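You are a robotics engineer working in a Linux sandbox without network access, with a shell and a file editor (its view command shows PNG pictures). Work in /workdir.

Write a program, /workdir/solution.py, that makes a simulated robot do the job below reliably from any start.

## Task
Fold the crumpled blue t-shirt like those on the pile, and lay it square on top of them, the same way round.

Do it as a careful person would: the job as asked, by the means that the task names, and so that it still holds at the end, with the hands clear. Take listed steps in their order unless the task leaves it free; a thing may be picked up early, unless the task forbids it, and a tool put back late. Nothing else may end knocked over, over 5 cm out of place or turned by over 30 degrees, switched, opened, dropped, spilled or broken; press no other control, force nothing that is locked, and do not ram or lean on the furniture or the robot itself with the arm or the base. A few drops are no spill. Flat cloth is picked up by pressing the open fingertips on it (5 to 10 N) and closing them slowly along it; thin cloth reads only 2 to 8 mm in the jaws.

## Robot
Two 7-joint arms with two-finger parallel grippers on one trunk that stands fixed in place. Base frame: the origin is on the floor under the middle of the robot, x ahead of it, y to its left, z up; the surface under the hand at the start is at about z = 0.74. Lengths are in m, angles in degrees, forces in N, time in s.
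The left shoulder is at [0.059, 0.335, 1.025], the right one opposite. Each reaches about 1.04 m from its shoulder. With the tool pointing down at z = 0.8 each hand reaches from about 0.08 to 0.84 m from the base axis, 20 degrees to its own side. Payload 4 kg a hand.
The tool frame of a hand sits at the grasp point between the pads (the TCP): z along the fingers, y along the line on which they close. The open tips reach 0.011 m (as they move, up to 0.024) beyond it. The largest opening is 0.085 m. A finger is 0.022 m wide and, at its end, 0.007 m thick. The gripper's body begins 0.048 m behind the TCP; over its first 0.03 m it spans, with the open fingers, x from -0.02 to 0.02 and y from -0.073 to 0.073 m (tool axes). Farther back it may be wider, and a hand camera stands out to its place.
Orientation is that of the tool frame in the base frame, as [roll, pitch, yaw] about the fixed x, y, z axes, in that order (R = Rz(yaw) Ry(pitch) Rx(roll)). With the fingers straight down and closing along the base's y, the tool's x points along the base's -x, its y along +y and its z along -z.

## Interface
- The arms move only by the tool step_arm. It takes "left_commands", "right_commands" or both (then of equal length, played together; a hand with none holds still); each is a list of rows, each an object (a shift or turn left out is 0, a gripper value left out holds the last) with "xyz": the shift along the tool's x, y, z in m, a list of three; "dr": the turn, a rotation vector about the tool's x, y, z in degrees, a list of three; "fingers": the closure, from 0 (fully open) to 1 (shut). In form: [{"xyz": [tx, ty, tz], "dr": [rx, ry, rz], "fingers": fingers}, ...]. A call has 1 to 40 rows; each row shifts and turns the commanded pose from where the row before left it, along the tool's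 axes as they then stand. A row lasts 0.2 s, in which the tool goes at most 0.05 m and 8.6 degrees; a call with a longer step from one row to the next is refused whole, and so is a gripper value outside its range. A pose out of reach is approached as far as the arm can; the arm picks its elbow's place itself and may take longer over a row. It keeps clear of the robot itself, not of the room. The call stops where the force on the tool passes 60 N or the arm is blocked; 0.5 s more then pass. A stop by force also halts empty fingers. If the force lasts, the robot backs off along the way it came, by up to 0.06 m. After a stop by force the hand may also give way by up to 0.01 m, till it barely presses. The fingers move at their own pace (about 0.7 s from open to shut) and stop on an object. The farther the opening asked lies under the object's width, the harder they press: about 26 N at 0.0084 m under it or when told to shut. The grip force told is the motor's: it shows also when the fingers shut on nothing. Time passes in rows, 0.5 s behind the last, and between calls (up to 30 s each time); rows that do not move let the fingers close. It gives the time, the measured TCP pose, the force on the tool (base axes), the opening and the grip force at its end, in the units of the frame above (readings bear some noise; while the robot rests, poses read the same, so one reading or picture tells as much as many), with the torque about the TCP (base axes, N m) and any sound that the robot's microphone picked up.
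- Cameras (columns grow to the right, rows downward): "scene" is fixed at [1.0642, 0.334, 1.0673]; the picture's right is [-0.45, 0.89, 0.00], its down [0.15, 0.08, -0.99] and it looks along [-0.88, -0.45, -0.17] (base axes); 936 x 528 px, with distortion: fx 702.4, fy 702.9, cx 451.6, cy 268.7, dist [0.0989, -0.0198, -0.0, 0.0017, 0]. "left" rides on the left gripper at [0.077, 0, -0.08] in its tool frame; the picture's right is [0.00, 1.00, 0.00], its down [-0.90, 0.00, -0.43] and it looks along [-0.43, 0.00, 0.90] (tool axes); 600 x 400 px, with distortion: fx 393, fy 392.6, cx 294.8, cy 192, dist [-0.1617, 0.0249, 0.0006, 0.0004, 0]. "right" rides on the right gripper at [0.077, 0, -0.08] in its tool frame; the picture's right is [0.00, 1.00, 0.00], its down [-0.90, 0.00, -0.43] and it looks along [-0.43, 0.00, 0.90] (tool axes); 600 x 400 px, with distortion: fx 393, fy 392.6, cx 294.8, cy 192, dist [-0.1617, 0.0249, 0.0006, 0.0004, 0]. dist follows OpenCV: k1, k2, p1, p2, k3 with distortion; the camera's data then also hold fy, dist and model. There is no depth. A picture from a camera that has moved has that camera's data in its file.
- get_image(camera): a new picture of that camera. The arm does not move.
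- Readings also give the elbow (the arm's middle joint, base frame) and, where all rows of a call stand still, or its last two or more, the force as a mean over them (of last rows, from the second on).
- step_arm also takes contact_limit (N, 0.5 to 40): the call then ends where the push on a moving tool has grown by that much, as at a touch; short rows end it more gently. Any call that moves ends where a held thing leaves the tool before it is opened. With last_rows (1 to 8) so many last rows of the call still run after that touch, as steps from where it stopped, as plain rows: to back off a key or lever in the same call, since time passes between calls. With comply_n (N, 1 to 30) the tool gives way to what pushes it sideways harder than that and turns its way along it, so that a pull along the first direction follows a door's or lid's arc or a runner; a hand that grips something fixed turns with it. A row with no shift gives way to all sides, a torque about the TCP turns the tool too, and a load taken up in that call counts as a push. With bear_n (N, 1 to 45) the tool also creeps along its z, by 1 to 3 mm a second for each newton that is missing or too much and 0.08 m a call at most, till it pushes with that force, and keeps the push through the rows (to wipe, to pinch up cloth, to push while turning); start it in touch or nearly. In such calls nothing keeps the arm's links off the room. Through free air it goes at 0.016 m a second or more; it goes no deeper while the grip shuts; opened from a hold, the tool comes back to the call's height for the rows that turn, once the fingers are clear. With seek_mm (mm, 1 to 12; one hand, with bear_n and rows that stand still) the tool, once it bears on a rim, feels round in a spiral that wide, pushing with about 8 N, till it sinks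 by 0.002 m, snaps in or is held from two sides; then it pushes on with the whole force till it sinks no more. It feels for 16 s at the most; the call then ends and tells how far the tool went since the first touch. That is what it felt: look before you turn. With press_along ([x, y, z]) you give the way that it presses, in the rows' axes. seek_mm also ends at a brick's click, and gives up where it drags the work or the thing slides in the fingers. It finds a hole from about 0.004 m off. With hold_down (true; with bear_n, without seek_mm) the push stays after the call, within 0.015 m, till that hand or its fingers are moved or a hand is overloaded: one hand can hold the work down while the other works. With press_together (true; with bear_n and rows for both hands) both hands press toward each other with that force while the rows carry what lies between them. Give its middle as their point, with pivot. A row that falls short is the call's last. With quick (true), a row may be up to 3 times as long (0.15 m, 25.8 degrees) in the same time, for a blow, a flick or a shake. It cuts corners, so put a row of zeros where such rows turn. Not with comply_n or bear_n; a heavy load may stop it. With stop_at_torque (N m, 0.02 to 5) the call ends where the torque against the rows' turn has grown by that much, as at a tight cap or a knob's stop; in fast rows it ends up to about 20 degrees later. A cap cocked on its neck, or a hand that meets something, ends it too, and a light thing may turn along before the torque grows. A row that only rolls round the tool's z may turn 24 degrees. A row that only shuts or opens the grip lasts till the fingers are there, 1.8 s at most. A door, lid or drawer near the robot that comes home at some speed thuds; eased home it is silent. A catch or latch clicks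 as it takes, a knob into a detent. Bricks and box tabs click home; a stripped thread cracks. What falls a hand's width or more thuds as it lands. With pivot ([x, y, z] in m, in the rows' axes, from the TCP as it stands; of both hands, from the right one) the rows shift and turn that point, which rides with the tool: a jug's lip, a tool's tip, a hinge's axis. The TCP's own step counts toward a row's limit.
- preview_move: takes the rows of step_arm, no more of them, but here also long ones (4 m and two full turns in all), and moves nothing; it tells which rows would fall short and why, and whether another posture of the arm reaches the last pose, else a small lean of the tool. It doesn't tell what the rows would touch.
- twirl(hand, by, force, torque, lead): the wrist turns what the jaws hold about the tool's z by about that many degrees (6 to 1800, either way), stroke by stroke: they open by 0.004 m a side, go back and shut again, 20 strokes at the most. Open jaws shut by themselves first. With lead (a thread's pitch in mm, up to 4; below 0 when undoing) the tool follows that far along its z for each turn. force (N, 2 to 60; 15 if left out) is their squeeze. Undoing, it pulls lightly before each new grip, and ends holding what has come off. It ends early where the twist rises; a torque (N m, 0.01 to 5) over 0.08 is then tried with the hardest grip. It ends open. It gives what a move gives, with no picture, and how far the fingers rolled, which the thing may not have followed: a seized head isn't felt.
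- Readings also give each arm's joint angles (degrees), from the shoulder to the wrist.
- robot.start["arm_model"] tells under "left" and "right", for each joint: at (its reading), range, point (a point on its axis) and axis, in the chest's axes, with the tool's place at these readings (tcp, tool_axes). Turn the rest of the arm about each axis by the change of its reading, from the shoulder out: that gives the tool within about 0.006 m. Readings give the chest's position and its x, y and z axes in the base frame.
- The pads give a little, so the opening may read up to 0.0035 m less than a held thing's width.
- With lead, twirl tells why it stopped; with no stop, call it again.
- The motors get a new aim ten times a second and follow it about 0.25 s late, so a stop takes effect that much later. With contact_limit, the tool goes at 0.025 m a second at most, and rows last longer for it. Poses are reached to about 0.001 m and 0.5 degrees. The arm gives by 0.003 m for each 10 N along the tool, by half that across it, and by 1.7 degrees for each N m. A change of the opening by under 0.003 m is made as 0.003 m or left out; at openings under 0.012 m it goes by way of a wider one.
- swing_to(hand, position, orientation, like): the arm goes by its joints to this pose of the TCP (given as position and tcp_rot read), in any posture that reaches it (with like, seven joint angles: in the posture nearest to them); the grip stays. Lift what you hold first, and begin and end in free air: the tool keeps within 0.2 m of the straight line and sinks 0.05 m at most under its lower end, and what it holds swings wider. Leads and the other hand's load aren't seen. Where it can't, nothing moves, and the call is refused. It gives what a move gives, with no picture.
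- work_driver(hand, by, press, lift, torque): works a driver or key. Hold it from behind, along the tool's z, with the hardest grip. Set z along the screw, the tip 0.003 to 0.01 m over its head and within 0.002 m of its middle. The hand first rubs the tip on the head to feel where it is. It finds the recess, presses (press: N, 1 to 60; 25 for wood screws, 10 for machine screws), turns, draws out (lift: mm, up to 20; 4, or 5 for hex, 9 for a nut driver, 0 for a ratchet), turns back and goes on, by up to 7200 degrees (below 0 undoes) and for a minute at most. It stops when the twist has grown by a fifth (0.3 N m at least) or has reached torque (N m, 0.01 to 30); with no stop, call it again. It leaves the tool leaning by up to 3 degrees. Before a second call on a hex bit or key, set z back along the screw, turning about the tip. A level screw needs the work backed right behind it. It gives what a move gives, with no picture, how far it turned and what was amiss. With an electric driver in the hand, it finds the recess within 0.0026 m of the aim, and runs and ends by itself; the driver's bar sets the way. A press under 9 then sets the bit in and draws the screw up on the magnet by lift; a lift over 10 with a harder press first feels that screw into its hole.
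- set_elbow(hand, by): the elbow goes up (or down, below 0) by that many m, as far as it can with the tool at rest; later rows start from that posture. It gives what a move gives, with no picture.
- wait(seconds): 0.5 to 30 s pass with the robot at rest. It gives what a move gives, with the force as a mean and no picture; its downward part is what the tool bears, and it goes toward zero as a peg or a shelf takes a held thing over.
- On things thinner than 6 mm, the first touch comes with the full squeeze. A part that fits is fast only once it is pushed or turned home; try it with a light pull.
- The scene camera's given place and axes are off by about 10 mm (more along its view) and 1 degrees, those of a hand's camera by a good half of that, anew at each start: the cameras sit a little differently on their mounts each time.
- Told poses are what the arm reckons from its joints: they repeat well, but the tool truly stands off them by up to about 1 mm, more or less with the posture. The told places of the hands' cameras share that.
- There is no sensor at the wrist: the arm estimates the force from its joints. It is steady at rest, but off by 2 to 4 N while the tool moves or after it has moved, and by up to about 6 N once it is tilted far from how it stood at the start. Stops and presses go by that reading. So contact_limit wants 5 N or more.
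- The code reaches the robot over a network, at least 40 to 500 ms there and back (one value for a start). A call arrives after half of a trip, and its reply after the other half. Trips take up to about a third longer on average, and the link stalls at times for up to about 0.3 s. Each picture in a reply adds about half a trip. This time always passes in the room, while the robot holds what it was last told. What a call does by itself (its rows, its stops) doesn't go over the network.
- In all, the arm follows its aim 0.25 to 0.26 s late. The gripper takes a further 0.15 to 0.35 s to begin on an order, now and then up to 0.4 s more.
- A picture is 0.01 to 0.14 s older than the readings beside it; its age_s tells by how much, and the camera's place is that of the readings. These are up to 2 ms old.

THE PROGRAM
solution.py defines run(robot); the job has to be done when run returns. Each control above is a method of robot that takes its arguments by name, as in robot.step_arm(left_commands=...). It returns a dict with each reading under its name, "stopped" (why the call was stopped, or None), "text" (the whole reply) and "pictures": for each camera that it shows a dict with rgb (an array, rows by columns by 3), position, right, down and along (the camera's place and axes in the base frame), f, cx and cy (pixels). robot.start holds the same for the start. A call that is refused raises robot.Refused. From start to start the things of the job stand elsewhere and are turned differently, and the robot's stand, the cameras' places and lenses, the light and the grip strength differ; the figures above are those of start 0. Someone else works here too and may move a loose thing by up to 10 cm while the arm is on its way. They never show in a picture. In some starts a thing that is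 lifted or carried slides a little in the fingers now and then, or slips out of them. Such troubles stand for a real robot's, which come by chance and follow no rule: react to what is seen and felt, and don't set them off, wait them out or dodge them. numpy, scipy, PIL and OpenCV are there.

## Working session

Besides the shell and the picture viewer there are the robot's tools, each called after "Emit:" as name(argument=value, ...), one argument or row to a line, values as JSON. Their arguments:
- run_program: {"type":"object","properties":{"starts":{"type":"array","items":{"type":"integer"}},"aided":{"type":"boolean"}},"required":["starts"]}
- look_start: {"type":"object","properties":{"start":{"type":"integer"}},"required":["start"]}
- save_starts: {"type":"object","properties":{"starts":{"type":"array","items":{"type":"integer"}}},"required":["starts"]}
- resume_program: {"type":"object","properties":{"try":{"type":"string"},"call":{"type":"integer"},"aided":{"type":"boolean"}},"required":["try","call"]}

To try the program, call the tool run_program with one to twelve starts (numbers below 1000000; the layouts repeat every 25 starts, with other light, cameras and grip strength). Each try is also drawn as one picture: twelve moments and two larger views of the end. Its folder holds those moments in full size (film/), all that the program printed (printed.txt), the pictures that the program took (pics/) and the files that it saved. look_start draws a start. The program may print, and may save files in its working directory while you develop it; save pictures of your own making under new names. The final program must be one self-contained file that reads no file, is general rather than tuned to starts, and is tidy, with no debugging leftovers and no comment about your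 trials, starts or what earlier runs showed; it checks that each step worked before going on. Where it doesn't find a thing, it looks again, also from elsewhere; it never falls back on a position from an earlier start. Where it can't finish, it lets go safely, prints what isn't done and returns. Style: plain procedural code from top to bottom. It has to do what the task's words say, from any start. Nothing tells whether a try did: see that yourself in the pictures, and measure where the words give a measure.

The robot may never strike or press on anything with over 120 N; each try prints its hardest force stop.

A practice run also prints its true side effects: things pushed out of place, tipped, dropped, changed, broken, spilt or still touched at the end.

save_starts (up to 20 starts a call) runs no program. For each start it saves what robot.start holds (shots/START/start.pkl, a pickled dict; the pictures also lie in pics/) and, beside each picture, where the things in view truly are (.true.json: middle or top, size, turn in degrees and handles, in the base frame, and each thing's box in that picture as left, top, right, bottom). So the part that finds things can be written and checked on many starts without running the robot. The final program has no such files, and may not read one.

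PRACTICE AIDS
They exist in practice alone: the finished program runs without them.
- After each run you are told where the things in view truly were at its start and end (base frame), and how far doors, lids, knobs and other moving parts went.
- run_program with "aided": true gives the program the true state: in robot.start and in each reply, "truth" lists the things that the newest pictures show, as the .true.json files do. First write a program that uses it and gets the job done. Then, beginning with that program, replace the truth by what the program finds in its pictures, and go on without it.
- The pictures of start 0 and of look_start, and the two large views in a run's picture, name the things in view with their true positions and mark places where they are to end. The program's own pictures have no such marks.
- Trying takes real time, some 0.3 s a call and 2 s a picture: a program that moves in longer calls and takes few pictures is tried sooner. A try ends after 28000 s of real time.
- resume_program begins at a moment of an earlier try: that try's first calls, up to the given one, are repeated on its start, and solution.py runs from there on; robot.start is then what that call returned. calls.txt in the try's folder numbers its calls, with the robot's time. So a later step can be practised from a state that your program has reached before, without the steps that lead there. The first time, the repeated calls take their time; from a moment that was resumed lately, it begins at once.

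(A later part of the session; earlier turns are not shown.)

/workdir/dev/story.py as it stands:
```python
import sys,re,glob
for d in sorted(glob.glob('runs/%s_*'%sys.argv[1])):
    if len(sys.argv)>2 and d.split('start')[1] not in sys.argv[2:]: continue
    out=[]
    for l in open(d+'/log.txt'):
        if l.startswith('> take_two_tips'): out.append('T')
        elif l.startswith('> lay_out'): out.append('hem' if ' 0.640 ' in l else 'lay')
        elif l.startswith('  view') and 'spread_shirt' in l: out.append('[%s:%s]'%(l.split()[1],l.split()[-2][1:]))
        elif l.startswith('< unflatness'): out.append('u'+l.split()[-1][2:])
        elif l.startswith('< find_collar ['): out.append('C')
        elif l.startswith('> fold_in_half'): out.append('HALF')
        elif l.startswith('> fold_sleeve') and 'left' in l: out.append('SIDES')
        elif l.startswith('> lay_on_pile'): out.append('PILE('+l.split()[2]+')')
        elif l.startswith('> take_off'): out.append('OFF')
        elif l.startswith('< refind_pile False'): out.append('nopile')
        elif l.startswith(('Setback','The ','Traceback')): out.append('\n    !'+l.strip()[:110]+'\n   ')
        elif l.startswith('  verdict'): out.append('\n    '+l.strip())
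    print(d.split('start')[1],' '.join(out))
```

```bash
cd /workdir && sed -n 420,892p dev/main.py
```

```text
def pile_outline(picture, top):
    """The pile as a picture from right above shows it, or None."""
    image, seen, _ = rectified(picture, top)
    cloth = cloth_mask(image)
    solid = morph(cloth, cv2.MORPH_OPEN, 31)
    stations = np.linspace(-0.12, 0.12, 9)
    for _ in range(3):
        blob = cloth & morph(largest(solid), cv2.MORPH_DILATE, 17)
        mark = find_print(image, blob)
        if mark is not None and seen[morph(blob, cv2.MORPH_DILATE, 7)].all():
            points = outline(blob)
            frame = centred(points, centred(points, mark, stations), stations)
            along = measure(frame, points)[0]
            frame[:2] = place(frame, (along.min() + along.max()) / 2, 0)
            length, width = np.ptp(along), np.median(widths(points, frame, stations))
            if abs(blob.sum() * CELL ** 2 / (length * width) - 0.96) < 0.07:
                return {"frame": frame, "length": length, "width": width, "top": top, "logo": measure(frame, mark)}
        solid &= ~blob
    return None


def look_at_pile(robot, spot):
    return overview(robot, lookout("left", spot[0] - 0.03, spot[1] + 0.3, 28), lookout("right", spot[0] - 0.03, spot[1], 26))


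def refind_pile(robot, pile):
    """Measures the pile's place anew, from above where it was last or else from around there; tells if it was seen."""
    for shift in ((0, 0), (0.07, -0.07), (-0.07, 0.07), (0.07, 0.07), (-0.07, -0.07)):
        found = pile_outline(look_at_pile(robot, pile["frame"][:2] + shift)[1], pile["top"] + 0.02 * pile["covered"])
        if found and abs(found["length"] - pile["length"]) + abs(found["width"] - pile["width"]) < 0.08:
            pile["frame"] = found["frame"]
            return True
    return False


def logo_height(pictures, near):
    """The height at which the cameras' lines of sight to the logo meet, or None."""
    rows, sums = [], []
    for picture in pictures:
        image = rectified(picture, TABLE)[0]
        mark = find_print(image, cloth_mask(image) & (distance(GRID, near) < 0.2))
        if mark is not None:
            eye = remounted(picture, mounts[picture["hand"]])["position"]
            slope = (eye[:2] - mark[:2]) / (eye[2] - TABLE)
            rows.append(np.column_stack([np.eye(2), -slope]))
            sums.append(mark[:2])
    if len(rows) < 2 or np.linalg.norm(np.ptp([row[:, 2] for row in rows], axis=0)) < 0.15:
        return None
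    return TABLE + np.linalg.lstsq(np.vstack(rows), np.concatenate(sums), rcond=None)[0][2]


def table_edges(pictures, pile):
    """The front and back of the table, and how far it is free to the right and left behind the pile."""
    image = plan_view(pictures, TABLE)
    blue = blueness(image)
    top = largest(morph((blue < np.median(blue[blue < -0.12]) / 2) | cloth_mask(image), cv2.MORPH_OPEN, 5))
    x, y = GRID[:, 0, 0], GRID[0, :, 1]
    rows = top[:, np.abs(y - pile["frame"][1] - 0.3) < 0.4].mean(1) > 0.5
    front, back = x[rows].min(), x[rows].max()
    blocked = top[(x > pile["frame"][0] + pile["length"] / 2) & (x < back - 0.05)].mean(0) < 0.8
    return {"front": front, "back": back, "right": y[blocked & (y < pile["frame"][1])].max(initial=y.min()),
            "left": y[blocked & (y > pile["frame"][1])].min(initial=y.max())}


def survey(robot):
    """Finds the pile and the table's edges, and calibrates the hands' cameras on the way."""
    pictures = [dict(robot.start["pictures"][hand], hand=hand) for hand in HANDS]
    middle = (stance("left")[1] + stance("right")[1]) / 2
    face_forward(robot)
    for x, y in ((0.5, middle), (0.55, middle - 0.3), (0.55, middle + 0.3), (0.45, 0.0)):
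        pictures += overview(robot, lookout("left", x, max(y + 0.2, 0.1), 33), lookout("right", x, min(y - 0.15, 0.0), 33))
        image = plan_view(pictures[-2:], TABLE + 0.05)
        mark = find_print(image, cloth_mask(image))
        if mark is None:
            continue
        pictures += look_at_pile(robot, mark[:2] + [0.07, 0.12]) + look_at_pile(robot, mark[:2])
        calibrate(pictures)
        top = logo_height(pictures[2:], mark[:2])
        pile = top and pile_outline(pictures[-1], top)
        if pile:
            return table_edges(pictures[2:], pile), pile
    raise Setback("the pile is not to be seen")


def shirt_view(pictures, table, pile, z=TABLE + 0.005):
    """The loose shirt in a map of the table: its mask, outline, middle and print, and whether any of the logo shows."""
    image = plan_view(pictures, z)
    mask = cloth_mask(image) & (beyond(pile, GRID) > 0.015)
    for picture in pictures:
        eye = picture["position"]
        mask &= beyond(pile, eye[:2] + (GRID - eye[:2]) * (eye[2] - pile["top"]) / (eye[2] - z)) > 0.015
    mask = largest(mask & (GRID[..., 0] > table["front"] - 0.06) & (GRID[..., 0] < table["back"] + 0.03))
    if mask.sum() * CELL ** 2 < 0.004:
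        return None
    return {"mask": mask, "outline": outline(mask), "middle": GRID[mask].mean(0), "print": find_print(image, mask),
            "logo": find_logo(image, mask).sum() * CELL ** 2 > 0.0001}


def look_at_shirt(robot, table, pile, lane, z=TABLE + 0.005):
    for shift in (0.0, 0.3, -0.3, -0.6):
        view = shirt_view(overview(robot, *[lane_lookout(hand, lane + [0, shift, 0]) for hand in HANDS]), table, pile, z)
        if view:
            return view
    raise Setback("the shirt is not to be seen")


def inside(view, point, depth=0.02):
    """The place `depth` inside the cloth from a point of its outline."""
    middle = GRID[view["mask"] & (distance(GRID, point) < 0.05)].mean(0)
    return point + depth * (middle - point) / max(distance(middle, point), 1e-6)


def hindrance(hand, points, table):
    """How far points lie out of a hand's reach or in the corner that is taken by other things (0: at hand)."""
    taken = np.minimum(points[..., 1] - table["left"] + 0.08, points[..., 0] - table["front"] - 0.3)
    return np.maximum(distance(points, SHOULDER[hand]) - FAR_REACH, 0) + 3 * np.maximum(taken, 0)


def tip_near(view, hand, guess, table):
    """The point of the outline that is at hand and sticks out farthest, near the guess if there is one."""
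    hindered = hindrance(hand, view["outline"], table)
    points = view["outline"][hindered < hindered.min() + 0.01]
    if guess is not None:
        points = points[distance(points, guess) < distance(points, guess).min() + 0.06]
    return points[np.argmax(distance(points, view["middle"]))]


def hem_corners(points):
    return {hand: points[np.argmax(points @ [1, SIDE[hand]])] for hand in HANDS}


def hem_frame(points):
    """The shirt's frame if its hem lies open on the far side, else None."""
    left, right = hem_corners(points).values()
    if abs(distance(left, right) - 2 * HALF_WIDTH) > 0.085:
        return None
    depths = np.linspace(-0.07, -0.25, 7)
    frame = centred(points, np.r_[(left + right) / 2, bearing(left - right) - 90], depths)
    hem = np.array([ends(points, frame, across)[1] for across in np.linspace(-0.17, 0.17, 7)])
    if np.abs(widths(points, frame, depths) - 2 * HALF_WIDTH).max() > 0.055 or np.abs(hem).max() > 0.045:
        return None
    frame[:2] = place(frame, np.median(hem) - LENGTH, 0)
    return centred(points, frame, np.linspace(0.34, LENGTH - 0.07, 8))


def find_collar(points):
    """The shirt's frame if its collar and shoulders show in the outline, else None."""
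    edge, best, found = cKDTree(points), 0.014, None
    for steps in range(52, 90, 3):
        others = np.roll(points, steps, axis=0)
        frames = np.vstack([(points + others).T / 2, bearing((points - others).T) + 90])
        misfit = np.max([edge.query(place(frames, along, side * across))[0] / (1 + along / 0.06)
                         for along, across in COLLAR_LINE + SHOULDER_LINE for side in (1, -1)], axis=0)
        if misfit.min() < best:
            best, found = misfit.min(), frames[:, misfit.argmin()]
    return found


def unflatness(points, frame, table):
    """By how much the outline differs at worst from that of a flat shirt, apart from its corners."""
    errors = []
    for hand in HANDS:
        errors += [side_edge(points, frame, hand, t) - HALF_WIDTH for t in np.linspace(0.34, LENGTH - 0.1, 6)]
        errors.append(min(side_edge(points, frame, hand, 0.15) - HALF_WIDTH - 0.02, 0))
        errors.append(ends(points, frame, SIDE[hand] * 0.16)[1] - LENGTH)
        errors += [ends(points, frame, SIDE[hand] * across)[0] - along for along, across in SHOULDER_LINE]
        overhang = max(table["front"] - place(frame, 0, SIDE[hand] * 0.075)[0], 0)
        errors.append(max(ends(points, frame, SIDE[hand] * 0.075)[0] - overhang, 0))
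    return np.abs(errors).max()


# Making room

def lane_cost(lane, table, pile):
    """How awkward it is to spread the shirt with its collar at this frame, in metres of shortfall."""
    corners = {hand: place(lane, LENGTH, SIDE[hand] * HALF_WIDTH) for hand in HANDS}
    right_side = np.vstack([place(lane, SLEEVE_TIP[0], -SLEEVE_TIP[1]), place(lane, np.linspace(0.3, LENGTH, 9), -HALF_WIDTH)])
    cost = 3 * max(0.03 - beyond(pile, right_side).min(), 0) + 3 * max(corners["left"][1] + 0.09 - table["left"], 0)
    cost += 0.6 * max(table["front"] - lane[0], 0) + (lane[2] / 90) ** 2
    for hand in HANDS:
        far = distance(place(lane, LENGTH - 0.025, SIDE[hand] * np.array([0.1, 0.21])), SHOULDER[hand]).max()
        cost += 0.2 * max(far - 0.88, 0) + max(far - FAR_REACH, 0) + 3 * max(corners[hand][0] + 0.02 - table["back"], 0)
        cost += 3 * within_reach(hand, [*place(lane, 0, SIDE[hand] * 0.22), TABLE + LENGTH - 0.02])[1]
    return cost


def choose_lane(table, pile):
    """The frame in which to spread the shirt, to the left of the pile, and its cost."""
    lanes = [np.array([table["front"] + x, pile["frame"][1] + y, angle]) for angle in (0, -4, -8, -12, -16)
             for x in np.arange(-0.03, 0.081, 0.01) for y in np.arange(0.54, 0.76, 0.03)]
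    costs = [lane_cost(lane, table, pile) for lane in lanes]
    return lanes[np.argmin(costs)], min(costs)


def shift_for_lane(table, pile):
    """How far to push the pile to the right (below 0) if that gives the arms a much better lane, else 0."""
    x, y, angle = pile["frame"]
    aside = max(y - 0.25, table["right"] + pile["width"] / 2 + 0.02)
    gain = choose_lane(table, pile)[1] - choose_lane(table, dict(pile, frame=[x, aside, angle]))[1]
    return aside - y if gain > 0.025 else 0.0


def shift_for_reach(pile):
    """How far to push the pile to the left for the left hand to reach over it."""
    x, y = place(pile["frame"], pile["length"] / 2 + 0.02, 0.105) - SHOULDER["left"][:2]
    return -y - np.sqrt(0.95 ** 2 - x ** 2) if np.hypot(x, y) > 0.98 else 0.0


def pushing(hand, spot, way):
    """A stance with both open fingertips low over the table, leaning the `way` (along y) as far as the arm allows."""
    for tilt_x, lean in ((0, 20), (0, 14), (0, 7), (0, 0), (3, 0), (6, 0)):
        z = TABLE - 0.008 + 0.046 * np.sin(np.radians(tilt_x)) + 0.011 * np.sin(np.radians(lean))
        goal = np.r_[spot, z, -90 * way, tilt_x, way * lean]
        if np.allclose(within_reach(hand, goal)[0], goal):
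            break
    return goal


def slide_pile(robot, pile, shift):
    """Pushes the pile by its lowest shirt till it stands `shift` to the left of where it was found."""
    for _ in range(4):
        push = shift - pile["shift"]
        if abs(push) < 0.012:
            return
        refind_pile(robot, pile)
        x, y = pile["frame"][:2]
        way = np.sign(push)
        edge = y - way * pile["width"] / 2
        hand = "left" if edge + push / 2 > 0 else "right"
        stops = [pushing(hand, [x, edge + along], way) for along in [-0.045 * way, *np.linspace(0, push, 4), push - 0.04 * way]]
        aside = SIDE[hand] * min(SIDE[hand] * (edge + push / 2) - 0.65, -0.3)
        travel(robot, {hand: [stops[0] + 0.15 * UP], OTHER[hand]: [lookout(OTHER[hand], 0.5, aside, 30)]}, closure=0.0)
        travel(robot, {hand: stops + [stops[-1] + 0.15 * UP]}, [0.03] + [0.015] * 5 + [0.04])
        pile.update(frame=pile["frame"] + [0, push, 0], shift=shift)
        refind_pile(robot, pile)
        pile["shift"] += pile["frame"][1] - y - push
    raise Setback("the pile does not slide")


# Spreading the shirt

def lay_out(robot, frame, hang, run_up, span):
    """Lifts what both hands hold over the frame's origin, draws it taut and lays it down while moving `run_up` along."""
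    gap = hand_gap() - 0.01
    ways = abreast(frame, gap, [(0, TABLE + hang + 0.03)])
    for hand in HANDS:
        ways[hand] = [stance(hand) + 0.15 * UP, np.r_[(stance(hand)[:2] + ways[hand][0][:2]) / 2, TABLE + hang - 0.07], ways[hand][0]]
    carry(robot, ways)
    if span > gap + 0.005:
        travel(robot, abreast(frame, span, [(0, TABLE + hang + 0.03)]), contact_limit=6)
    way = np.sign(run_up)
    carry(robot, abreast(frame, hand_gap() - 0.02, [(way * 0.06, TABLE + hang - 0.05), (run_up / 2, TABLE + 0.48 * hang - 0.02),
                                                    (run_up - way * 0.05, TABLE + 0.05), (run_up, TABLE + 0.018)]), 0.04)
    corner = stance("right")[:2]
    release(robot, HANDS)
    return corner


def lay_by_tips(robot, table, pile, lane):
    frame = [table["front"] + 0.58, max(lane[1], pile["frame"][1] + 0.56), 0]
    return lay_out(robot, frame, 0.52, -0.52, 0.76)


def take_two_tips(robot, view, tip, table, pile, lane):
    """Lifts a tip with the left hand, drags the shirt out and takes the tip that trails behind with the right."""
    x, y = table["front"] + 0.2, lane[1]
    travel(robot, {"right": [[0.42, min(y - 0.55, tip[1] - 0.4, -0.335), 1.1]]})
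    pinch(robot, {"left": (inside(view, tip), -20)}, view["middle"], 0.4)
    carry(robot, {"left": [stance("left") + 0.25 * UP, [x, y - 0.19, 1.52, -40], [x, y - 0.15, 1.49, -40], [x, y + 0.29, 1.13, -20, 20]]})
    travel(robot, {"right": [[x + 0.05, y - 0.22, 1.18, 0, 30]]}, closure=0.0)
    view = shirt_view([take_picture(robot, "right")], table, pile)
    if view is None:
        raise Setback("the end of the shirt is not to be seen")
    points = view["outline"]
    tip = points[np.argmax(distance(points, [x, y + 0.6]))]
    pinch(robot, {"right": (inside(view, tip), 10)}, np.array([x, y + 0.29]), 0.4)


def take_sleeves(robot, view, collar, guess, table, pile, lane):
    """Takes the sleeves so that the shirt will lie on its face or, where the collar is not known, any two tips."""
    if collar is not None:
        face = -1 if view["logo"] else 1
        tips = {hand: tip_near(view, hand, place(collar, SLEEVE_TIP[0], face * SIDE[hand] * SLEEVE_TIP[1]), table) for hand in HANDS}
        if tips["left"][1] - tips["right"][1] > 0.35:
            return pinch(robot, {hand: (inside(view, tips[hand]), 0) for hand in HANDS}, view["middle"], 0.4)
        guess = tips["left"]
    take_two_tips(robot, view, tip_near(view, "left", guess, table), table, pile, lane)


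def spread_shirt(robot, table, pile, lane):
    """Works the shirt until it lies flat on its face in the lane, collar toward the robot; gives its view and frame."""
    guess, by_hem, tolerance = None, False, 0.018
    for _ in range(10):
        view = look_at_shirt(robot, table, pile, lane)
        frame, corners = hem_frame(view["outline"]), hem_corners(view["outline"])
        on_its_face = frame is not None and view["print"] is None
        if on_its_face and distance(frame, lane) < 0.1 and unflatness(view["outline"], frame, table) < tolerance:
            return view, frame
        if on_its_face and not by_hem and all(hindrance(hand, corners[hand], table) < 0.05 for hand in HANDS):
            pinch(robot, {hand: (inside(view, corners[hand], 0.03), 0) for hand in HANDS}, view["middle"])
            lay_out(robot, lane, LENGTH - 0.045, LENGTH - 0.02, 2 * HALF_WIDTH)
            by_hem, tolerance = True, tolerance + 0.004
        else:
            take_sleeves(robot, view, lane if by_hem else find_collar(view["outline"]), guess, table, pile, lane)
            guess, by_hem = lay_by_tips(robot, table, pile, lane), False
    raise Setback("the shirt does not lie flat")


# Folding

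def fold_sleeve(robot, hand, view, frame, pile):
    """Folds a sleeve in, watching the fold with the other hand's camera to bring it to the pile's width."""
    half = pile["width"] / 2
    reach = side_edge(view["outline"], frame, hand, 0.15) - 0.02
    pinch(robot, {hand: (place(frame, 0.15, SIDE[hand] * reach), frame[2])}, view["middle"])
    carry_over(robot, {hand: place(frame, 0.15, SIDE[hand] * (2 * half - reach + 0.045))}, 0.02)
    inward = np.r_[place(frame, 0, -SIDE[hand]) - frame[:2], 0, 0, 0, 0]
    cloth = GRID[cloth_mask(rectified(take_picture(robot, OTHER[hand]), TABLE + 0.008)[0]) & (beyond(pile, GRID) > 0.05)]
    edge = np.median([side_edge(cloth, frame, hand, along) for along in np.linspace(0.2, 0.28, 5)])
    carry(robot, {hand: [stance(hand) + inward * np.clip(2 * (edge - half), 0, 0.08)]}, 0.02)
    release(robot, [hand])
    travel(robot, {hand: [[*place(frame, 0.2, SIDE[hand] * 0.2), 1.0], lane_lookout(hand, frame)]}, closure=0.0)


def fold_hem_corner(robot, hand, view, frame):
    """Folds a corner of the hem in, farther than the sleeve, so that the flap stays shut when the shirt hangs."""
    t, s = measure(frame, view["outline"])
    corner = view["outline"][np.argmax(SIDE[hand] * s + 0.4 * t)]
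    pinch(robot, {hand: (inside(view, corner, 0.03), 0)}, view["middle"])
    carry_over(robot, {hand: place(frame, LENGTH - 0.02, SIDE[hand] * 0.055)}, 0.012)
    release(robot, [hand], (place(frame, 0, -SIDE[hand]) - frame[:2]) * 0.04)
    travel(robot, {hand: [[*place(frame, 0.4, SIDE[hand] * 0.32), 0.95]]}, closure=0.5)


def fold_sides(robot, view, frame, table, pile, lane):
    """Folds both sides in, so that a strip as wide as the pile is left; gives its view."""
    for hand in HANDS:
        fold_sleeve(robot, hand, view, frame, pile)
    view = look_at_shirt(robot, table, pile, lane)
    for hand in HANDS:
        fold_hem_corner(robot, hand, view, frame)
    view = look_at_shirt(robot, table, pile, lane)
    excess = widths(view["outline"], frame, np.linspace(0.09, LENGTH - 0.035, 9)) - pile["width"]
    if excess[:5].min() < -0.045 or excess.max() > 0.035:
        raise Setback("the sides did not fold straight")
    return view


def fold_in_half(robot, view, frame, pile):
    """Brings the hem up toward the shoulders, so that the shirt is as long as the pile."""
    points = view["outline"]
    hem = np.median([ends(points, frame, across)[1] for across in (-0.08, 0, 0.08)]) - 0.025
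    edges = {hand: SIDE[hand] * (side_edge(points, frame, hand, hem - 0.02) - 0.02) for hand in HANDS}
    pinch(robot, {hand: (place(frame, hem, edges[hand]), 0) for hand in HANDS}, view["middle"])
    along = 2 * pile["length"] - hem + 0.095
    carry_over(robot, {hand: place(frame, along, edges[hand] - SIDE[hand] * 0.004) for hand in HANDS}, 0.025)
    release(robot, HANDS)


def find_fold(points, frame, pile):
    """The frame in the middle of the folded shirt's far edge, and the shirt's width there."""
    length = np.median([ends(points, frame, across)[1] for across in np.linspace(-0.09, 0.09, 7)])
    if abs(length - pile["length"]) > 0.035:
        raise Setback("the shirt did not fold to the pile's length")
    near_fold = length - np.array([0.03, 0.05, 0.07])
    frame = centred(points, frame, np.r_[0.07, 0.1, 0.13, near_fold])
    return np.r_[place(frame, length, 0), frame[2]], np.median(widths(points, frame, near_fold))


# Stacking

def lay_on_pile(robot, fold, width, pile):
    """Lifts the shirt by its fold and drapes it face up on the pile, collar first."""
    across = width / 2 - 0.035
    pinch(robot, {hand: (place(fold, -0.02, SIDE[hand] * across), fold[2] + SIDE[hand] * 90) for hand in HANDS},
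          place(fold, -0.2, 0), 0.2, 12)
    gap, far, top = hand_gap(), pile["length"] / 2, pile["top"]
    carry(robot, abreast(fold, gap, [(-0.05, TABLE + 0.1), (-0.28, TABLE + 0.33), (-0.28, top + 0.41)], 90), 0.04)
    frame = np.r_[place(pile["frame"], 0, 0.004), pile["frame"][2]]
    carry(robot, abreast(frame, gap, [(far + 0.015, top + 0.41)], 90), 0.03)
    pile["covered"] = True
    carry(robot, abreast(frame, gap, [(far + 0.015, top + 0.35), (far - 0.05, top + 0.3), (0, top + 0.185),
                                      (0.05 - far, top + 0.055), (0.02 - far, top + 0.025)], 90), 0.025)
    release(robot, HANDS)


def check_on_pile(robot, pile):
    """Looks whether the shirt lies face up and square on the pile, with nothing sticking out at its sides."""
    image = rectified(look_at_pile(robot, pile["frame"][:2])[1], pile["top"] + 0.025)[0]
    mask = largest(cloth_mask(image) & (beyond(pile, GRID) < 0.2))
    mark = find_print(image, mask)
    if mark is None or abs(mark[2] - pile["frame"][2]) > 8:
        raise Setback("the shirt does not lie the same way round as the pile")
    points = outline(mask)
    shift = np.subtract(measure(pile["frame"], mark), pile["logo"]) - [0.015, 0]
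    if beyond(pile, points).max() > 0.025 or np.abs(shift).max() > 0.027:
        raise Setback("the shirt does not lie square on the pile")
    for hand in HANDS:
        edge = np.array([side_edge(points, pile["frame"], hand, along) for along in np.linspace(-0.16, 0.12, 15)])
        if np.max(edge - np.linspace(edge[0], edge[-1], 15)) > 0.016:
            raise Setback("a flap sticks out of the folded shirt")


def take_off(robot, pile, lane):
    """Lifts the shirt off the pile by a shoulder, or by whatever part is there, and sets it down in the lane."""
    pile["covered"] = False
    x, y = place(lane, 0.25, 0)
    travel(robot, {"left": [lookout("left", 0.45, y + 0.6, 30)]})
    for along, across in ((0.11, 0.1), (0.0, -0.08), (-0.13, 0.08)):
        try:
            pinch(robot, {"right": (place(pile["frame"], along, across), 0)}, pile["frame"][:2], height=pile["top"] + 0.015)
        except Setback:
            continue
        carry(robot, {"right": [stance("right") + 0.2 * UP, [*pile["frame"][:2], 1.48], [x, y, 1.42], [x, y + 0.1, TABLE + 0.12]]})
        return release(robot, ["right"])


def let_go(robot, lane):
    """Sets down over the lane whatever the hands still hold, opens them and brings them clear."""
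    holding = [hand for hand in HANDS if holds(hand)]
    try:
        if holding and max(stance(hand)[2] for hand in holding) > TABLE + 0.12:
            shift = np.r_[place(lane, 0.3, 0) - np.mean([stance(hand)[:2] for hand in holding], axis=0), 0, 0, 0, 0]
            goals = {hand: stance(hand) + shift + UP * max(1.0 - stance(hand)[2], 0) for hand in HANDS}
            travel(robot, {hand: [goal, np.r_[goal[:2], TABLE + 0.06, goal[3]] if hand in holding else goal]
                           for hand, goal in goals.items()})
    except Setback:
        pass
    for hand in HANDS:
        release(robot, [hand], rise=np.clip(0.95 - stance(hand)[2], 0, 0.14))
    face_forward(robot)


def fold_and_stack(robot, table, pile, lane):
    view, frame = spread_shirt(robot, table, pile, lane)
    view = fold_sides(robot, view, frame, table, pile, lane)
    fold_in_half(robot, view, frame, pile)
    slide_pile(robot, pile, pile["shift"] + shift_for_reach(pile))
    refind_pile(robot, pile)
    fold, width = find_fold(look_at_shirt(robot, table, pile, lane, TABLE + 0.015)["outline"], frame, pile)
    lay_on_pile(robot, fold, width, pile)
    check_on_pile(robot, pile)


def run(robot):
    readings.update(robot.start)
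    try:
        table, pile = survey(robot)
    except Setback as setback:
        print(f"The shirt is not folded: {setback}.")
        return
    pile.update(shift=0.0, covered=False)
    aside = shift_for_lane(table, pile)
    lane = choose_lane(table, dict(pile, frame=pile["frame"] + [0, aside, 0]))[0]
    trouble = "no time was left"
    while trouble and readings["t"] < PATIENCE:
        try:
            if pile["covered"]:
                take_off(robot, pile, lane)
            slide_pile(robot, pile, aside)
            fold_and_stack(robot, table, pile, lane)
            trouble = None
        except Setback as setback:
            trouble = str(setback)
            print(f"Setback: {trouble}.")
            let_go(robot, lane)
    try:
        slide_pile(robot, pile, 0.0)
    except Setback as setback:
        let_go(robot, lane)
        print(f"The pile may not be back in its place: {setback}.")
    print(f"The job is not done: {trouble}." if trouble else "The shirt lies folded on the pile.")
```

```bash
cd /workdir && cat dev/wrap2.py; python3 dev/story.py 025
```

```text
# ---- dev wrapper ----
import sys as _sys, os as _os, time as _time, traceback as _tb, pickle as _pk
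_D = {"n": 0, "truth": []}
def _start():
    return int(_os.getcwd().split("start")[-1].split("_")[0])
def _fmt(x):
    if isinstance(x, dict):
        return "{" + ", ".join("%s: %s" % (k, _fmt(v)) for k, v in x.items() if k not in ("mask", "outline")) + "}"
    if isinstance(x, np.ndarray):
        return str(np.round(x, 3).tolist())
    if isinstance(x, (tuple, list)):
        return "(" + ", ".join(_fmt(v) for v in x) + ")"
    if isinstance(x, (float, np.floating)):
        return "%.3f" % x
    return str(x)
class _Proxy:
    def __init__(s, robot):
        s.r = robot; s.start = robot.start; s.Refused = robot.Refused
    def __getattr__(s, name):
        f = getattr(s.r, name)
        def g(**kw):
            t0 = _time.time(); s0 = readings.get("t", 0)
            try:
                r = f(**kw)
            except s.Refused as e:
                print("   REFUSED", name, e); raise
            _D["n"] += 1
            if name == "get_image":
                for t in r.get("truth", []):
                    if t["name"] == "works t-shirt": _D["shirt"] = t
                _D["truth"] = r.get("truth", [])
                return r
            hands = [h for h in HANDS if h + "_commands" in kw or kw.get("hand") == h]
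            txt = [l[:150] for l in r["text"].split("\n") if l and not l.startswith(("t:", "left_", "right_", "chest", "left joints", "right joints"))]
            print("   #%d %s t=%.1f dt=%.1f real=%.0f" % (_D["n"], name[:5], r["t"], r["t"] - s0, _time.time() - t0), " ".join("%s p%s%s F%s w%.4f q%s" % (h[0], np.round(_st(r, h)[:3], 3).tolist(), np.round(_st(r, h)[3:]).astype(int).tolist(), [int(a) for a in r[h + "_force"]], r[h + "_gripper_width"], [int(a) for a in r[h + "_joint angles"]]) for h in hands), txt or "")
            fr = _sys._getframe(1); names = []
            while fr: names.append(fr.f_code.co_name); fr = fr.f_back
            return r
        return g
def _st(r, h):
    old = dict(readings); readings.update(r); x = stance(h); readings.clear(); readings.update(old); return x
_w0 = widths
def widths(points, frame, stations):
    if _sys._getframe(1).f_code.co_name in ("fold_sides", "find_fold"):
        st = stations if len(stations) > 3 else np.r_[0.07, 0.13, 0.2, 0.27, stations[0]]
        print("  edges", _fmt(np.array([[side_edge(points, frame, h, t) for t in st] for h in HANDS])), "len", _fmt(np.array([ends(points, frame, a)[1] for a in (-0.09, 0, 0.09)])))
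    return _w0(points, frame, stations)
def _trace(name, enter):
    f = globals()[name]
    def g(*a, **k):
        if enter: print(">", name, "t=%.0f" % readings.get("t", 0), "call", _D["n"], *[_fmt(x) for x in a[1:] if isinstance(x, (str, float)) or name == "pinch"])
        r = f(*a, **k)
        if r is not None or not enter: print("<", name, _fmt(r))
        return r
    globals()[name] = g
for _n in "survey slide_pile take_two_tips lay_out fold_sleeve fold_hem_corner fold_in_half lay_on_pile let_go pinch take_off check_on_pile".split():
    if _n in globals(): _trace(_n, True)
for _n in "pile_outline logo_height hem_frame find_collar unflatness find_fold refind_pile shift_for_lane shift_for_reach choose_lane".split():
    if _n in globals(): _trace(_n, False)
def _save(image, tag):
    cv2.imwrite("o_%03d_%s.png" % (_D["n"], tag), np.clip(image[:, :, ::-1], 0, 255).astype(np.uint8))
def _caller():
    f = _sys._getframe(2)
    while f.f_code.co_name in ("g", "look_at_shirt", "shirt_view", "_sv", "_pv", "_rect"): f = f.f_back
    return f.f_code.co_name
_fp0 = find_print
def find_print(image, mask):
    r = _fp0(image, mask)
    if _sys._getframe(1).f_code.co_name == "check_on_pile" and r is not None:
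        pile = _sys._getframe(1).f_locals["pile"]; P = outline(mask)
        print("  verdict logo", _fmt(np.subtract(measure(pile["frame"], r), pile["logo"])), "turn %.1f" % (r[2] - pile["frame"][2]), "beyond %.3f" % beyond(pile, P).max(),
              *[_fmt(np.array([side_edge(P, pile["frame"], h, a) for a in np.linspace(-0.16, 0.12, 8)])) for h in HANDS])
    return r
_pv0, _rect0 = plan_view, rectified
def _pv(pictures, z):
    im = _pv0(pictures, z); _save(im, _caller())
    t = _D.get("shirt", {})
    print("  view", _D["n"], _caller(), t.get("own_corners"), t.get("neck"), t.get("lies_open"), t.get("top_z"))
    return im
def _rect(picture, z):
    r = _rect0(picture, z)
    c = _sys._getframe(1).f_code.co_name
    if c in ("check_on_pile", "fold_sleeve", "pile_outline"):
        _save(r[0], c)
        if c in ("check_on_pile", "pile_outline"):
            print("  truth", [(t["name"][:6], t["centre"], t.get("yaw"), t.get("size"), t.get("corners"), t.get("top_z"), t.get("neck")) for t in _D["truth"] if "shirt" in t["name"]])
    return r
plan_view, rectified = _pv, _rect
_run = run
def run(robot):
    out = _sys.stdout
    _sys.stdout = open("log.txt", "w", buffering=1)
    try:
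        _variant(_start())
        print("tune", TUNE if "TUNE" in globals() else None)
        _run(_Proxy(robot))
        print("mounts", _fmt({h: m * 1000 for h, m in mounts.items()}))
    except Exception as e:
        _tb.print_exc(file=_sys.stdout)
        out.write("EXC %r\n" % (e,))
    _sys.stdout = out
601 [25:.16] T lay [40:.69] hem [49:.93] u012 SIDES HALF PILE(t=257) 
    verdict logo [0.018, -0.012] turn -3.2 beyond 0.019 [0.139, 0.139, 0.138, 0.136, 0.137, 0.136, 0.136, 0.135] [0.141, 0.138, 0.142, 0.145, 0.151, 0.156, 0.156, 0.157] 
    !Setback: forced.
    OFF [111:.18] T lay [126:.54] T lay [141:.42] T lay [156:.54] C T lay [171:.52] C lay [180:.75] hem [189:.89] u021 SIDES HALF PILE(t=732) 
    verdict logo [0.047, 0.003] turn 0.9 beyond 0.018 [0.139, 0.14, 0.144, 0.147, 0.151, 0.148, 0.148, 0.146] [0.131, 0.132, 0.142, 0.143, 0.139, 0.138, 0.136, 0.137] 
    !Setback: the shirt does not lie square on the pile.
    
    !The job is not done: the shirt does not lie square on the pile.
   
602 [17:.16] T lay [32:.69] hem [41:.92] u011 SIDES HALF PILE(t=225) 
    verdict logo [0.012, -0.005] turn -4.6 beyond 0.018 [0.142, 0.145, 0.149, 0.148, 0.147, 0.141, 0.138, 0.135] [0.134, 0.137, 0.142, 0.144, 0.149, 0.154, 0.152, 0.149] 
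    !Setback: forced.
    OFF [102:.14] T lay [117:.46] T lay [132:.72] hem [141:.92] u017 SIDES HALF PILE(t=536) 
    verdict logo [0.033, 0.001] turn -0.3 beyond 0.012 [0.14, 0.137, 0.141, 0.142, 0.143, 0.145, 0.142, 0.14] [0.136, 0.135, 0.136, 0.136, 0.141, 0.141, 0.142, 0.139] 
    !The shirt lies folded on the pile.
   
609 [17:.16] T lay [32:.68] C lay [41:.74] hem 
    !Setback: the cloth slipped out of the fingers.
    [53:.26] T lay [68:.53] C lay [77:.76] hem [86:.92] u025 lay [95:.86] u073 T lay [110:.42] T lay [125:.34] C T lay [140:.4] C T lay 
    !Setback: a hand did not get to its place.
    [157:.3] T lay [172:.55] C lay [181:.75] hem [190:.79] u037 lay [199:.83] u073 hem [208:.91] u011 SIDES HALF PILE(t=866) 
    verdict logo [0.021, -0.013] turn -3.7 beyond 0.019 [0.144, 0.141, 0.14, 0.14, 0.139, 0.141, 0.14, 0.139] [0.139, 0.137, 0.142, 0.146, 0.149, 0.152, 0.152, 0.153] 
    !Setback: forced.
    
    !The job is not done: forced.
   
612 [17:.16] T lay [32:.7] hem [41:.92] u010 SIDES HALF PILE(t=233) 
    verdict logo [0.019, 0.005] turn 1.7 beyond 0.016 [0.138, 0.136, 0.141, 0.143, 0.144, 0.144, 0.143, 0.141] [0.13, 0.129, 0.133, 0.14, 0.144, 0.143, 0.141, 0.139] 
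    !Setback: forced.
    OFF [103:.16] T lay [118:.48] T lay [133:.47] T lay [148:.64] C T lay [163:.64] C lay [172:.76] hem [181:.91] u012 SIDES HALF PILE(t=688) 
    verdict logo [0.007, 0.016] turn -0.1 beyond 0.015 [0.143, 0.142, 0.146, 0.147, 0.149, 0.152, 0.153, 0.151] [0.127, 0.128, 0.135, 0.139, 0.14, 0.144, 0.141, 0.141] 
    !The shirt lies folded on the pile.
   
619 [14:.16] T lay [29:.72] T lay [44:.7] C T lay [59:.69] C lay [68:.75] hem [77:.92] u015 SIDES HALF PILE(t=427) 
    verdict logo [0.016, 0.01] turn 4.7 beyond 0.015 [0.14, 0.136, 0.139, 0.139, 0.141, 0.142, 0.141, 0.142] [0.137, 0.134, 0.138, 0.137, 0.137, 0.142, 0.142, 0.143] 
    !Setback: forced.
    OFF [154:.12] T lay [169:.54] T lay [184:.52] C T lay [199:.33] T lay [214:.66] C lay [223:.74] u256 T lay [238:.66] C T lay [253:.73] C lay [262:.73] T lay [277:.69] C T lay 
    !Setback: the shirt does not lie flat.
    
    !The job is not done: the shirt does not lie flat.
   
620 [17:.16] T lay [32:.71] hem [41:.91] u013 SIDES HALF PILE(t=242) 
    verdict logo [0.03, -0.005] turn -0.1 beyond 0.020 [0.15, 0.146, 0.147, 0.147, 0.147, 0.147, 0.147, 0.144] [0.138, 0.14, 0.146, 0.152, 0.158, 0.157, 0.149, 0.147] 
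    !Setback: forced.
    OFF [118:.16] T lay [133:.47] C T lay 
    !Setback: a hand did not get to its place.
    [151:.29] C lay [160:.42] C T lay [175:.36] T lay [190:.5] C lay 
    !Setback: a hand did not get to its place.
    
    !The job is not done: a hand did not get to its place.
   
635 [22:.16] T lay [37:.69] hem [46:.9] u014 SIDES 
    !Setback: forced.
    [83:.48] T lay [98:.67] C T lay [113:.73] C lay [122:.74] hem [131:.91] u011 SIDES HALF PILE(t=525) 
    verdict logo [0.024, -0.005] turn -2.2 beyond 0.017 [0.14, 0.136, 0.135, 0.135, 0.135, 0.133, 0.135, 0.134] [0.136, 0.136, 0.143, 0.149, 0.147, 0.147, 0.15, 0.148] 
    !The shirt lies folded on the pile.
   
643 [17:.16] T lay [32:.73] hem [41:.9] u010 SIDES 
    !Setback: forced.
    [78:.51] T lay [93:.47] C T lay [108:.41] T lay [123:.76] hem [132:.87] T lay [147:.65] C lay [156:.75] hem [165:.9] u014 SIDES HALF PILE(t=655) 
    verdict logo [0.03, 0.0] turn -2.0 beyond 0.021 [0.139, 0.135, 0.137, 0.138, 0.137, 0.137, 0.136, 0.134] [0.131, 0.129, 0.135, 0.138, 0.144, 0.145, 0.147, 0.151] 
    !The shirt lies folded on the pile.
   
654 [14:.16] T lay [29:.71] hem 
    !Setback: forced slip.
    [41:.2] T lay [56:.58] C lay [65:.77] hem [74:.9] u015 SIDES HALF PILE(t=338) 
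    verdict logo [0.02, -0.007] turn -5.7 beyond 0.024 [0.138, 0.139, 0.141, 0.138, 0.138, 0.137, 0.139, 0.136] [0.132, 0.133, 0.135, 0.142, 0.148, 0.153, 0.157, 0.156] 
    !The shirt lies folded on the pile.
   
663 [17:.16] T lay [32:.73] hem 
    !Setback: forced slip.
    [44:.18] T lay [59:.55] C lay [68:.73] hem [77:.91] u012 SIDES HALF PILE(t=372) 
    verdict logo [-0.0, 0.004] turn 3.2 beyond 0.019 [0.147, 0.147, 0.144, 0.145, 0.142, 0.141, 0.139, 0.137] [0.136, 0.133, 0.137, 0.143, 0.143, 0.146, 0.142, 0.14] 
    !The shirt lies folded on the pile.
   
683 [17:.16] T lay [32:.66] C lay [41:.73] hem [50:.91] u013 SIDES HALF PILE(t=257) 
    !Setback: forced slip.
    [103:.11] T lay [118:.59] C lay [127:.73] hem [136:.9] u016 SIDES HALF PILE(t=520) 
    verdict logo [0.011, -0.001] turn -2.2 beyond 0.030 [0.138, 0.138, 0.139, 0.138, 0.14, 0.139, 0.138, 0.136] [0.132, 0.133, 0.133, 0.136, 0.145, 0.149, 0.15, 0.151] 
    !Setback: the shirt does not lie square on the pile.
    OFF [198:.15] T lay [213:.35] T lay [228:.63] C lay [237:.73] hem 
    !Setback: a hand did not get to its place.
    
    !The job is not done: a hand did not get to its place.
   
689 [22:.16] T lay [37:.61] T lay [52:.6] C T lay [67:.75] hem [76:.9] u019 SIDES HALF PILE(t=382) 
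    !Setback: forced slip.
    [129:.13] T lay [144:.61] C lay [153:.73] hem [162:.92] u018 SIDES HALF PILE(t=664) 
    verdict logo [0.035, -0.005] turn -2.5 beyond 0.015 [0.135, 0.138, 0.139, 0.138, 0.14, 0.139, 0.136, 0.135] [0.139, 0.134, 0.131, 0.13, 0.135, 0.137, 0.136, 0.135] 
    !The shirt lies folded on the pile.
   
```

```bash
cd /workdir && for s in 609 620 683; do echo "=== $s"; grep -n -B7 -A4 'did not get to its place' runs/025_start$s/log.txt | cut -c1-420; done
```

```text
=== 609
205-   #145 step_ t=539.0 dt=4.0 real=38 r p[0.451, 0.027, 1.18][0, 30, 0] F[-2, -1, 2] w0.0851 q[33, 18, -36, 67, 38, 85, -66] 
206-  view 146 take_two_tips [[0.352, 0.575, 0.756], [0.451, 0.522, 1.108], [0.348, 0.409, 0.741], [0.402, 0.056, 0.748]] [0.325, 0.161, 0.742] 0.25 1.146
207-> pinch t=539 call 146 {right: ([0.397, 0.075], 10)} [0.402, 0.539] 0.400
208-   #147 step_ t=542.6 dt=3.6 real=32 r p[0.398, 0.076, 0.749][10, 0, 0] F[-2, -1, 2] w0.0512 q[30, 53, -35, 87, 38, 51, -69] 
209-   #148 step_ t=546.2 dt=3.6 real=37 r p[0.398, 0.079, 0.746][10, 0, 1] F[-1, 2, 9] w0.0039 q[30, 54, -35, 88, 38, 49, -69] 
210-> lay_out t=546 call 148 0.520 -0.520 0.760
211-   #149 step_ t=549.3 dt=3.1 real=34 l p[0.472, 0.527, 1.241][-13, 13, 0] F[0, 0, 0] w0.0039 q[-174, -28, -91, 49, -48, 117, 67] r p[0.482, 0.067, 1.02][5, 0, 0] F[0, -1, 0] w0.0039 q[28, 44, -40, 49, 27, 94, -52] ['left hand out of reach, approached as far as the arm can: row 7 (row 7: joint 1, 6 at its end (1 is at the shoulder); short by 0.017 m and 2.0 degrees']
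212:Setback: a hand did not get to its place.
213-> let_go t=549 call 149
214-   #150 step_ t=552.7 dt=3.4 real=43 l p[0.491, 0.436, 0.8][-13, 0, 0] F[0, 0, 2] w0.0039 q[-155, -57, -106, 103, -59, 69, 80] r p[0.504, -0.023, 0.799][5, 0, 0] F[0, -1, 0] w0.0039 q[14, 50, -37, 83, 33, 57, -54] 
215-   #151 step_ t=554.6 dt=1.9 real=23 l p[0.492, 0.435, 0.94][-13, 0, 0] F[0, 0, -1] w0.0339 q[-151, -46, -96, 92, -46, 83, 71] 
216-   #152 step_ t=557.0 dt=2.4 real=23 r p[0.504, -0.023, 0.94][5, 0, 0] F[0, -1, 0] w0.0339 q[12, 41, -42, 72, 27, 76, -48] 
=== 620
188-  view 139 take_two_tips [[0.285, -0.04, 0.751], [0.433, -0.226, 0.755], [0.407, -0.152, 0.758], [0.412, 0.042, 1.083]] [0.443, 0.004, 0.886] 0.17 1.142
189-> pinch t=405 call 139 {right: ([0.428, -0.237], 10)} [0.402, 0.088] 0.400
190-   #140 step_ t=408.6 dt=3.5 real=39 r p[0.427, -0.237, 0.75][10, 0, 0] F[0, 0, 0] w0.0512 q[-132, -48, -124, 118, -57, 46, 53] 
191-   #141 step_ t=412.6 dt=4.0 real=48 r p[0.428, -0.234, 0.745][10, 0, 1] F[0, 5, 7] w0.0036 q[-132, -48, -125, 118, -59, 46, 54] 
192-> lay_out t=413 call 141 0.520 -0.520 0.760
193-   #142 step_ t=417.6 dt=5.0 real=64 l p[0.781, -0.031, 1.291][0, 49, -24] F[0, -2, -1] w0.0040 q[13, 40, -48, 31, 44, 61, -39] r p[0.784, -0.339, 1.286][0, 43, -1] F[0, 0, -1] w0.0036 q[-165, -37, -113, 30, -54, 82, 16] 
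194-   #143 step_ t=423.7 dt=6.1 real=68 l p[0.782, 0.104, 1.29][0, 44, -18] F[0, -3, -1] w0.0040 q[1, 38, -50, 30, 37, 71, -27] r p[0.783, -0.47, 1.288][0, 45, -5] F[0, 1, 0] w0.0036 q[-175, -43, -86, 31, -85, 88, 30] ['right hand out of reach, approached as far as the arm can: row 3 (row 3: joint 1 at its end (1 is at the shoulder); short by 0.005 m and 0.0 degrees)']
195:Setback: a hand did not get to its place.
196-> let_go t=424 call 143
197-   #144 step_ t=428.5 dt=4.8 real=63 l p[0.553, 0.089, 0.799][0, 0, 0] F[1, 0, 0] w0.0040 q[3, 53, -44, 81, 40, 61, -54] r p[0.553, -0.487, 0.8][0, 0, 0] F[0, 1, 0] w0.0036 q[-162, -69, -95, 88, -69, 85, 68] 
198-   #145 step_ t=430.5 dt=2.0 real=23 l p[0.553, 0.088, 0.94][0, 0, 0] F[1, -1, 0] w0.0340 q[2, 44, -49, 70, 33, 78, -48] 
199-   #146 step_ t=432.7 dt=2.2 real=23 r p[0.553, -0.487, 0.941][0, 0, 0] F[0, 0, 0] w0.0336 q[-163, -58, -88, 77, -60, 97, 62] 
--
261-< find_collar [0.495, 0.084, 224.421]
262-> pinch t=581 call 190 {left: ([0.25, 0.175], 0), right: ([0.614, -0.232], 0)} [0.387, -0.129] 0.400
263-   #191 step_ t=586.2 dt=5.4 real=18 l p[0.251, 0.174, 0.75][0, -3, 3] F[0, -1, 0] w0.0512 q[16, 34, -30, 137, 46, 22, -86] r p[0.613, -0.234, 0.749][0, 0, 0] F[0, 0, 0] w0.0512 q[-140, -71, -107, 79, -67, 77, 33] 
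264-   #192 step_ t=589.1 dt=2.9 real=40 l p[0.252, 0.171, 0.748][0, -3, 2] F[0, -6, 9] w0.0053 q[17, 34, -29, 138, 46, 21, -87] r p[0.615, -0.231, 0.745][0, 0, 0] F[0, 4, 8] w0.0029 q[-140, -71, -108, 79, -67, 76, 33] 
265-> lay_out t=589 call 192 0.520 -0.520 0.760
266-   #193 step_ t=594.5 dt=5.4 real=61 l p[0.783, 0.079, 1.285][0, 45, -16] F[0, -3, 0] w0.0053 q[6, 38, -48, 30, 42, 71, -30] r p[0.781, -0.452, 1.287][0, 44, -8] F[1, 1, -1] w0.0029 q[-171, -40, -99, 32, -67, 84, 27] 
267-   #194 step_ t=596.7 dt=2.2 real=21 l p[0.782, 0.116, 1.288][0, 45, -15] F[0, -4, 1] w0.0053 q[1, 37, -49, 31, 39, 71, -27] r p[0.781, -0.484, 1.286][0, 45, -8] F[0, 4, 0] w0.0029 q[-175, -44, -85, 32, -83, 88, 31] ['right hand out of reach, approached as far as the arm can: row 1 (row 1: joint 1 at its end (1 is at the shoulder); short by 0.004 m and 0.0 degrees)']
268:Setback: a hand did not get to its place.
269-> let_go t=597 call 194
270-   #195 step_ t=600.6 dt=3.9 real=46 l p[0.553, 0.098, 0.799][0, 0, 0] F[0, -2, 0] w0.0053 q[2, 53, -43, 81, 38, 60, -53] r p[0.55, -0.505, 0.8][0, 0, 0] F[0, 3, 0] w0.0029 q[-164, -69, -96, 87, -69, 85, 69] 
271-   #196 step_ t=603.3 dt=2.7 real=27 l p[0.554, 0.098, 0.938][0, 0, 0] F[1, 0, 1] w0.0340 q[1, 44, -48, 70, 32, 78, -47] 
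272-   #197 step_ t=606.2 dt=2.9 real=15 r p[0.551, -0.505, 0.94][0, 0, 0] F[1, 0, 0] w0.0336 q[-165, -59, -89, 76, -60, 97, 63] 
273-   #198 swing t=609.5 dt=3.3 real=4 l p[0.45, 0.335, 1.078][0, 0, 0] F[0, 0, 0] w0.0340 q[2, 10, 4, 84, 0, 84, 1] 
274-   #199 swing t=617.8 dt=8.3 real=8 r p[0.45, -0.335, 1.077][0, 0, 0] F[0, 0, 1] w0.0336 q[2, 10, 4, 84, 0, 84, 1] 
275-> slide_pile t=618 call 199 0.000
276:The job is not done: a hand did not get to its place.
277-mounts {left: [-8.007, 6.694, -18.158, 3.253, -0.606, 7.269], right: [2.426, 3.29, 6.006, 4.494, -1.249, 6.328]}
=== 683
322-  view 237 spread_shirt [[0.731, 0.511, 0.742], [0.75, 0.044, 0.754], [0.27, -0.072, 0.746], [0.244, 0.611, 0.741]] [0.383, 0.28, 0.746] 0.73 0.771
323-< hem_frame [0.057, 0.267, 0.71]
324-> pinch t=722 call 237 {left: ([0.712, 0.487], 0), right: ([0.73, 0.065], 0)} [0.478, 0.27]
325-   #238 step_ t=727.3 dt=5.6 real=6 l p[0.712, 0.489, 0.749][0, 0, 0] F[-1, 0, 0] w0.0424 q[-174, -83, -90, 46, -85, 94, 41] r p[0.734, 0.064, 0.753][31, 11, 7] F[0, 0, -1] w0.0421 q[22, 75, -36, 31, 39, 65, -11] 
326-   #239 step_ t=734.0 dt=6.7 real=49 l p[0.713, 0.487, 0.744][0, 0, 0] F[0, -2, 7] w0.0047 q[-174, -84, -90, 47, -85, 93, 41] r p[0.734, 0.071, 0.746][31, 12, 7] F[-2, 4, 8] w0.0060 q[22, 76, -36, 30, 38, 65, -10] 
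327-> lay_out t=734 call 239 0.640 0.665 0.472
328-   #240 step_ t=735.6 dt=1.6 real=12 l p[0.711, 0.487, 0.8][0, 0, 0] F[0, -1, -1] w0.0029 q[-175, -79, -89, 44, -83, 97, 40] r p[0.735, 0.066, 0.826][31, 13, 8] F[-1, 0, -1] w0.0036 q[22, 69, -36, 32, 36, 68, -10] ['left hand out of reach, approached as far as the arm can: row 2 (row 2: joint 1 at its end (1 is at the shoulder); short by 0.028 m and 0.0 degrees)']
329:Setback: a hand did not get to its place.
330-> let_go t=736 call 240
331-   #241 step_ t=736.9 dt=1.3 real=7 l p[0.711, 0.486, 0.812][-1, 0, 0] F[0, 0, 0] w0.0335 q[-175, -78, -88, 43, -82, 98, 40] ['left hand out of reach, approached as far as the arm can: row 2 (row 2: joint 1 at its end (1 is at the shoulder); short by 0.035 m and 0.0 degrees)']
332-   #242 step_ t=739.6 dt=2.7 real=7 r p[0.735, 0.066, 0.95][31, 14, 8] F[0, -1, 0] w0.0343 q[30, 70, -35, 1, 34, 92, 0] 
333-   #243 swing t=744.7 dt=5.1 real=4 r p[0.45, -0.334, 1.078][0, 0, 0] F[0, 1, 0] w0.0343 q[0, 10, 2, 84, 0, 84, 1] 
334-   #244 swing t=753.3 dt=8.6 real=7 l p[0.45, 0.335, 1.078][0, 0, 0] F[-1, 0, 1] w0.0335 q[2, 10, 4, 85, 0, 84, 1] 
335-> slide_pile t=753 call 244 0.000
336:The job is not done: a hand did not get to its place.
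337-mounts {left: [0.947, -0.276, -1.954, -3.571, -1.04, 6.801], right: [1.365, -6.105, 4.909, -2.892, 4.551, 4.746]}
```

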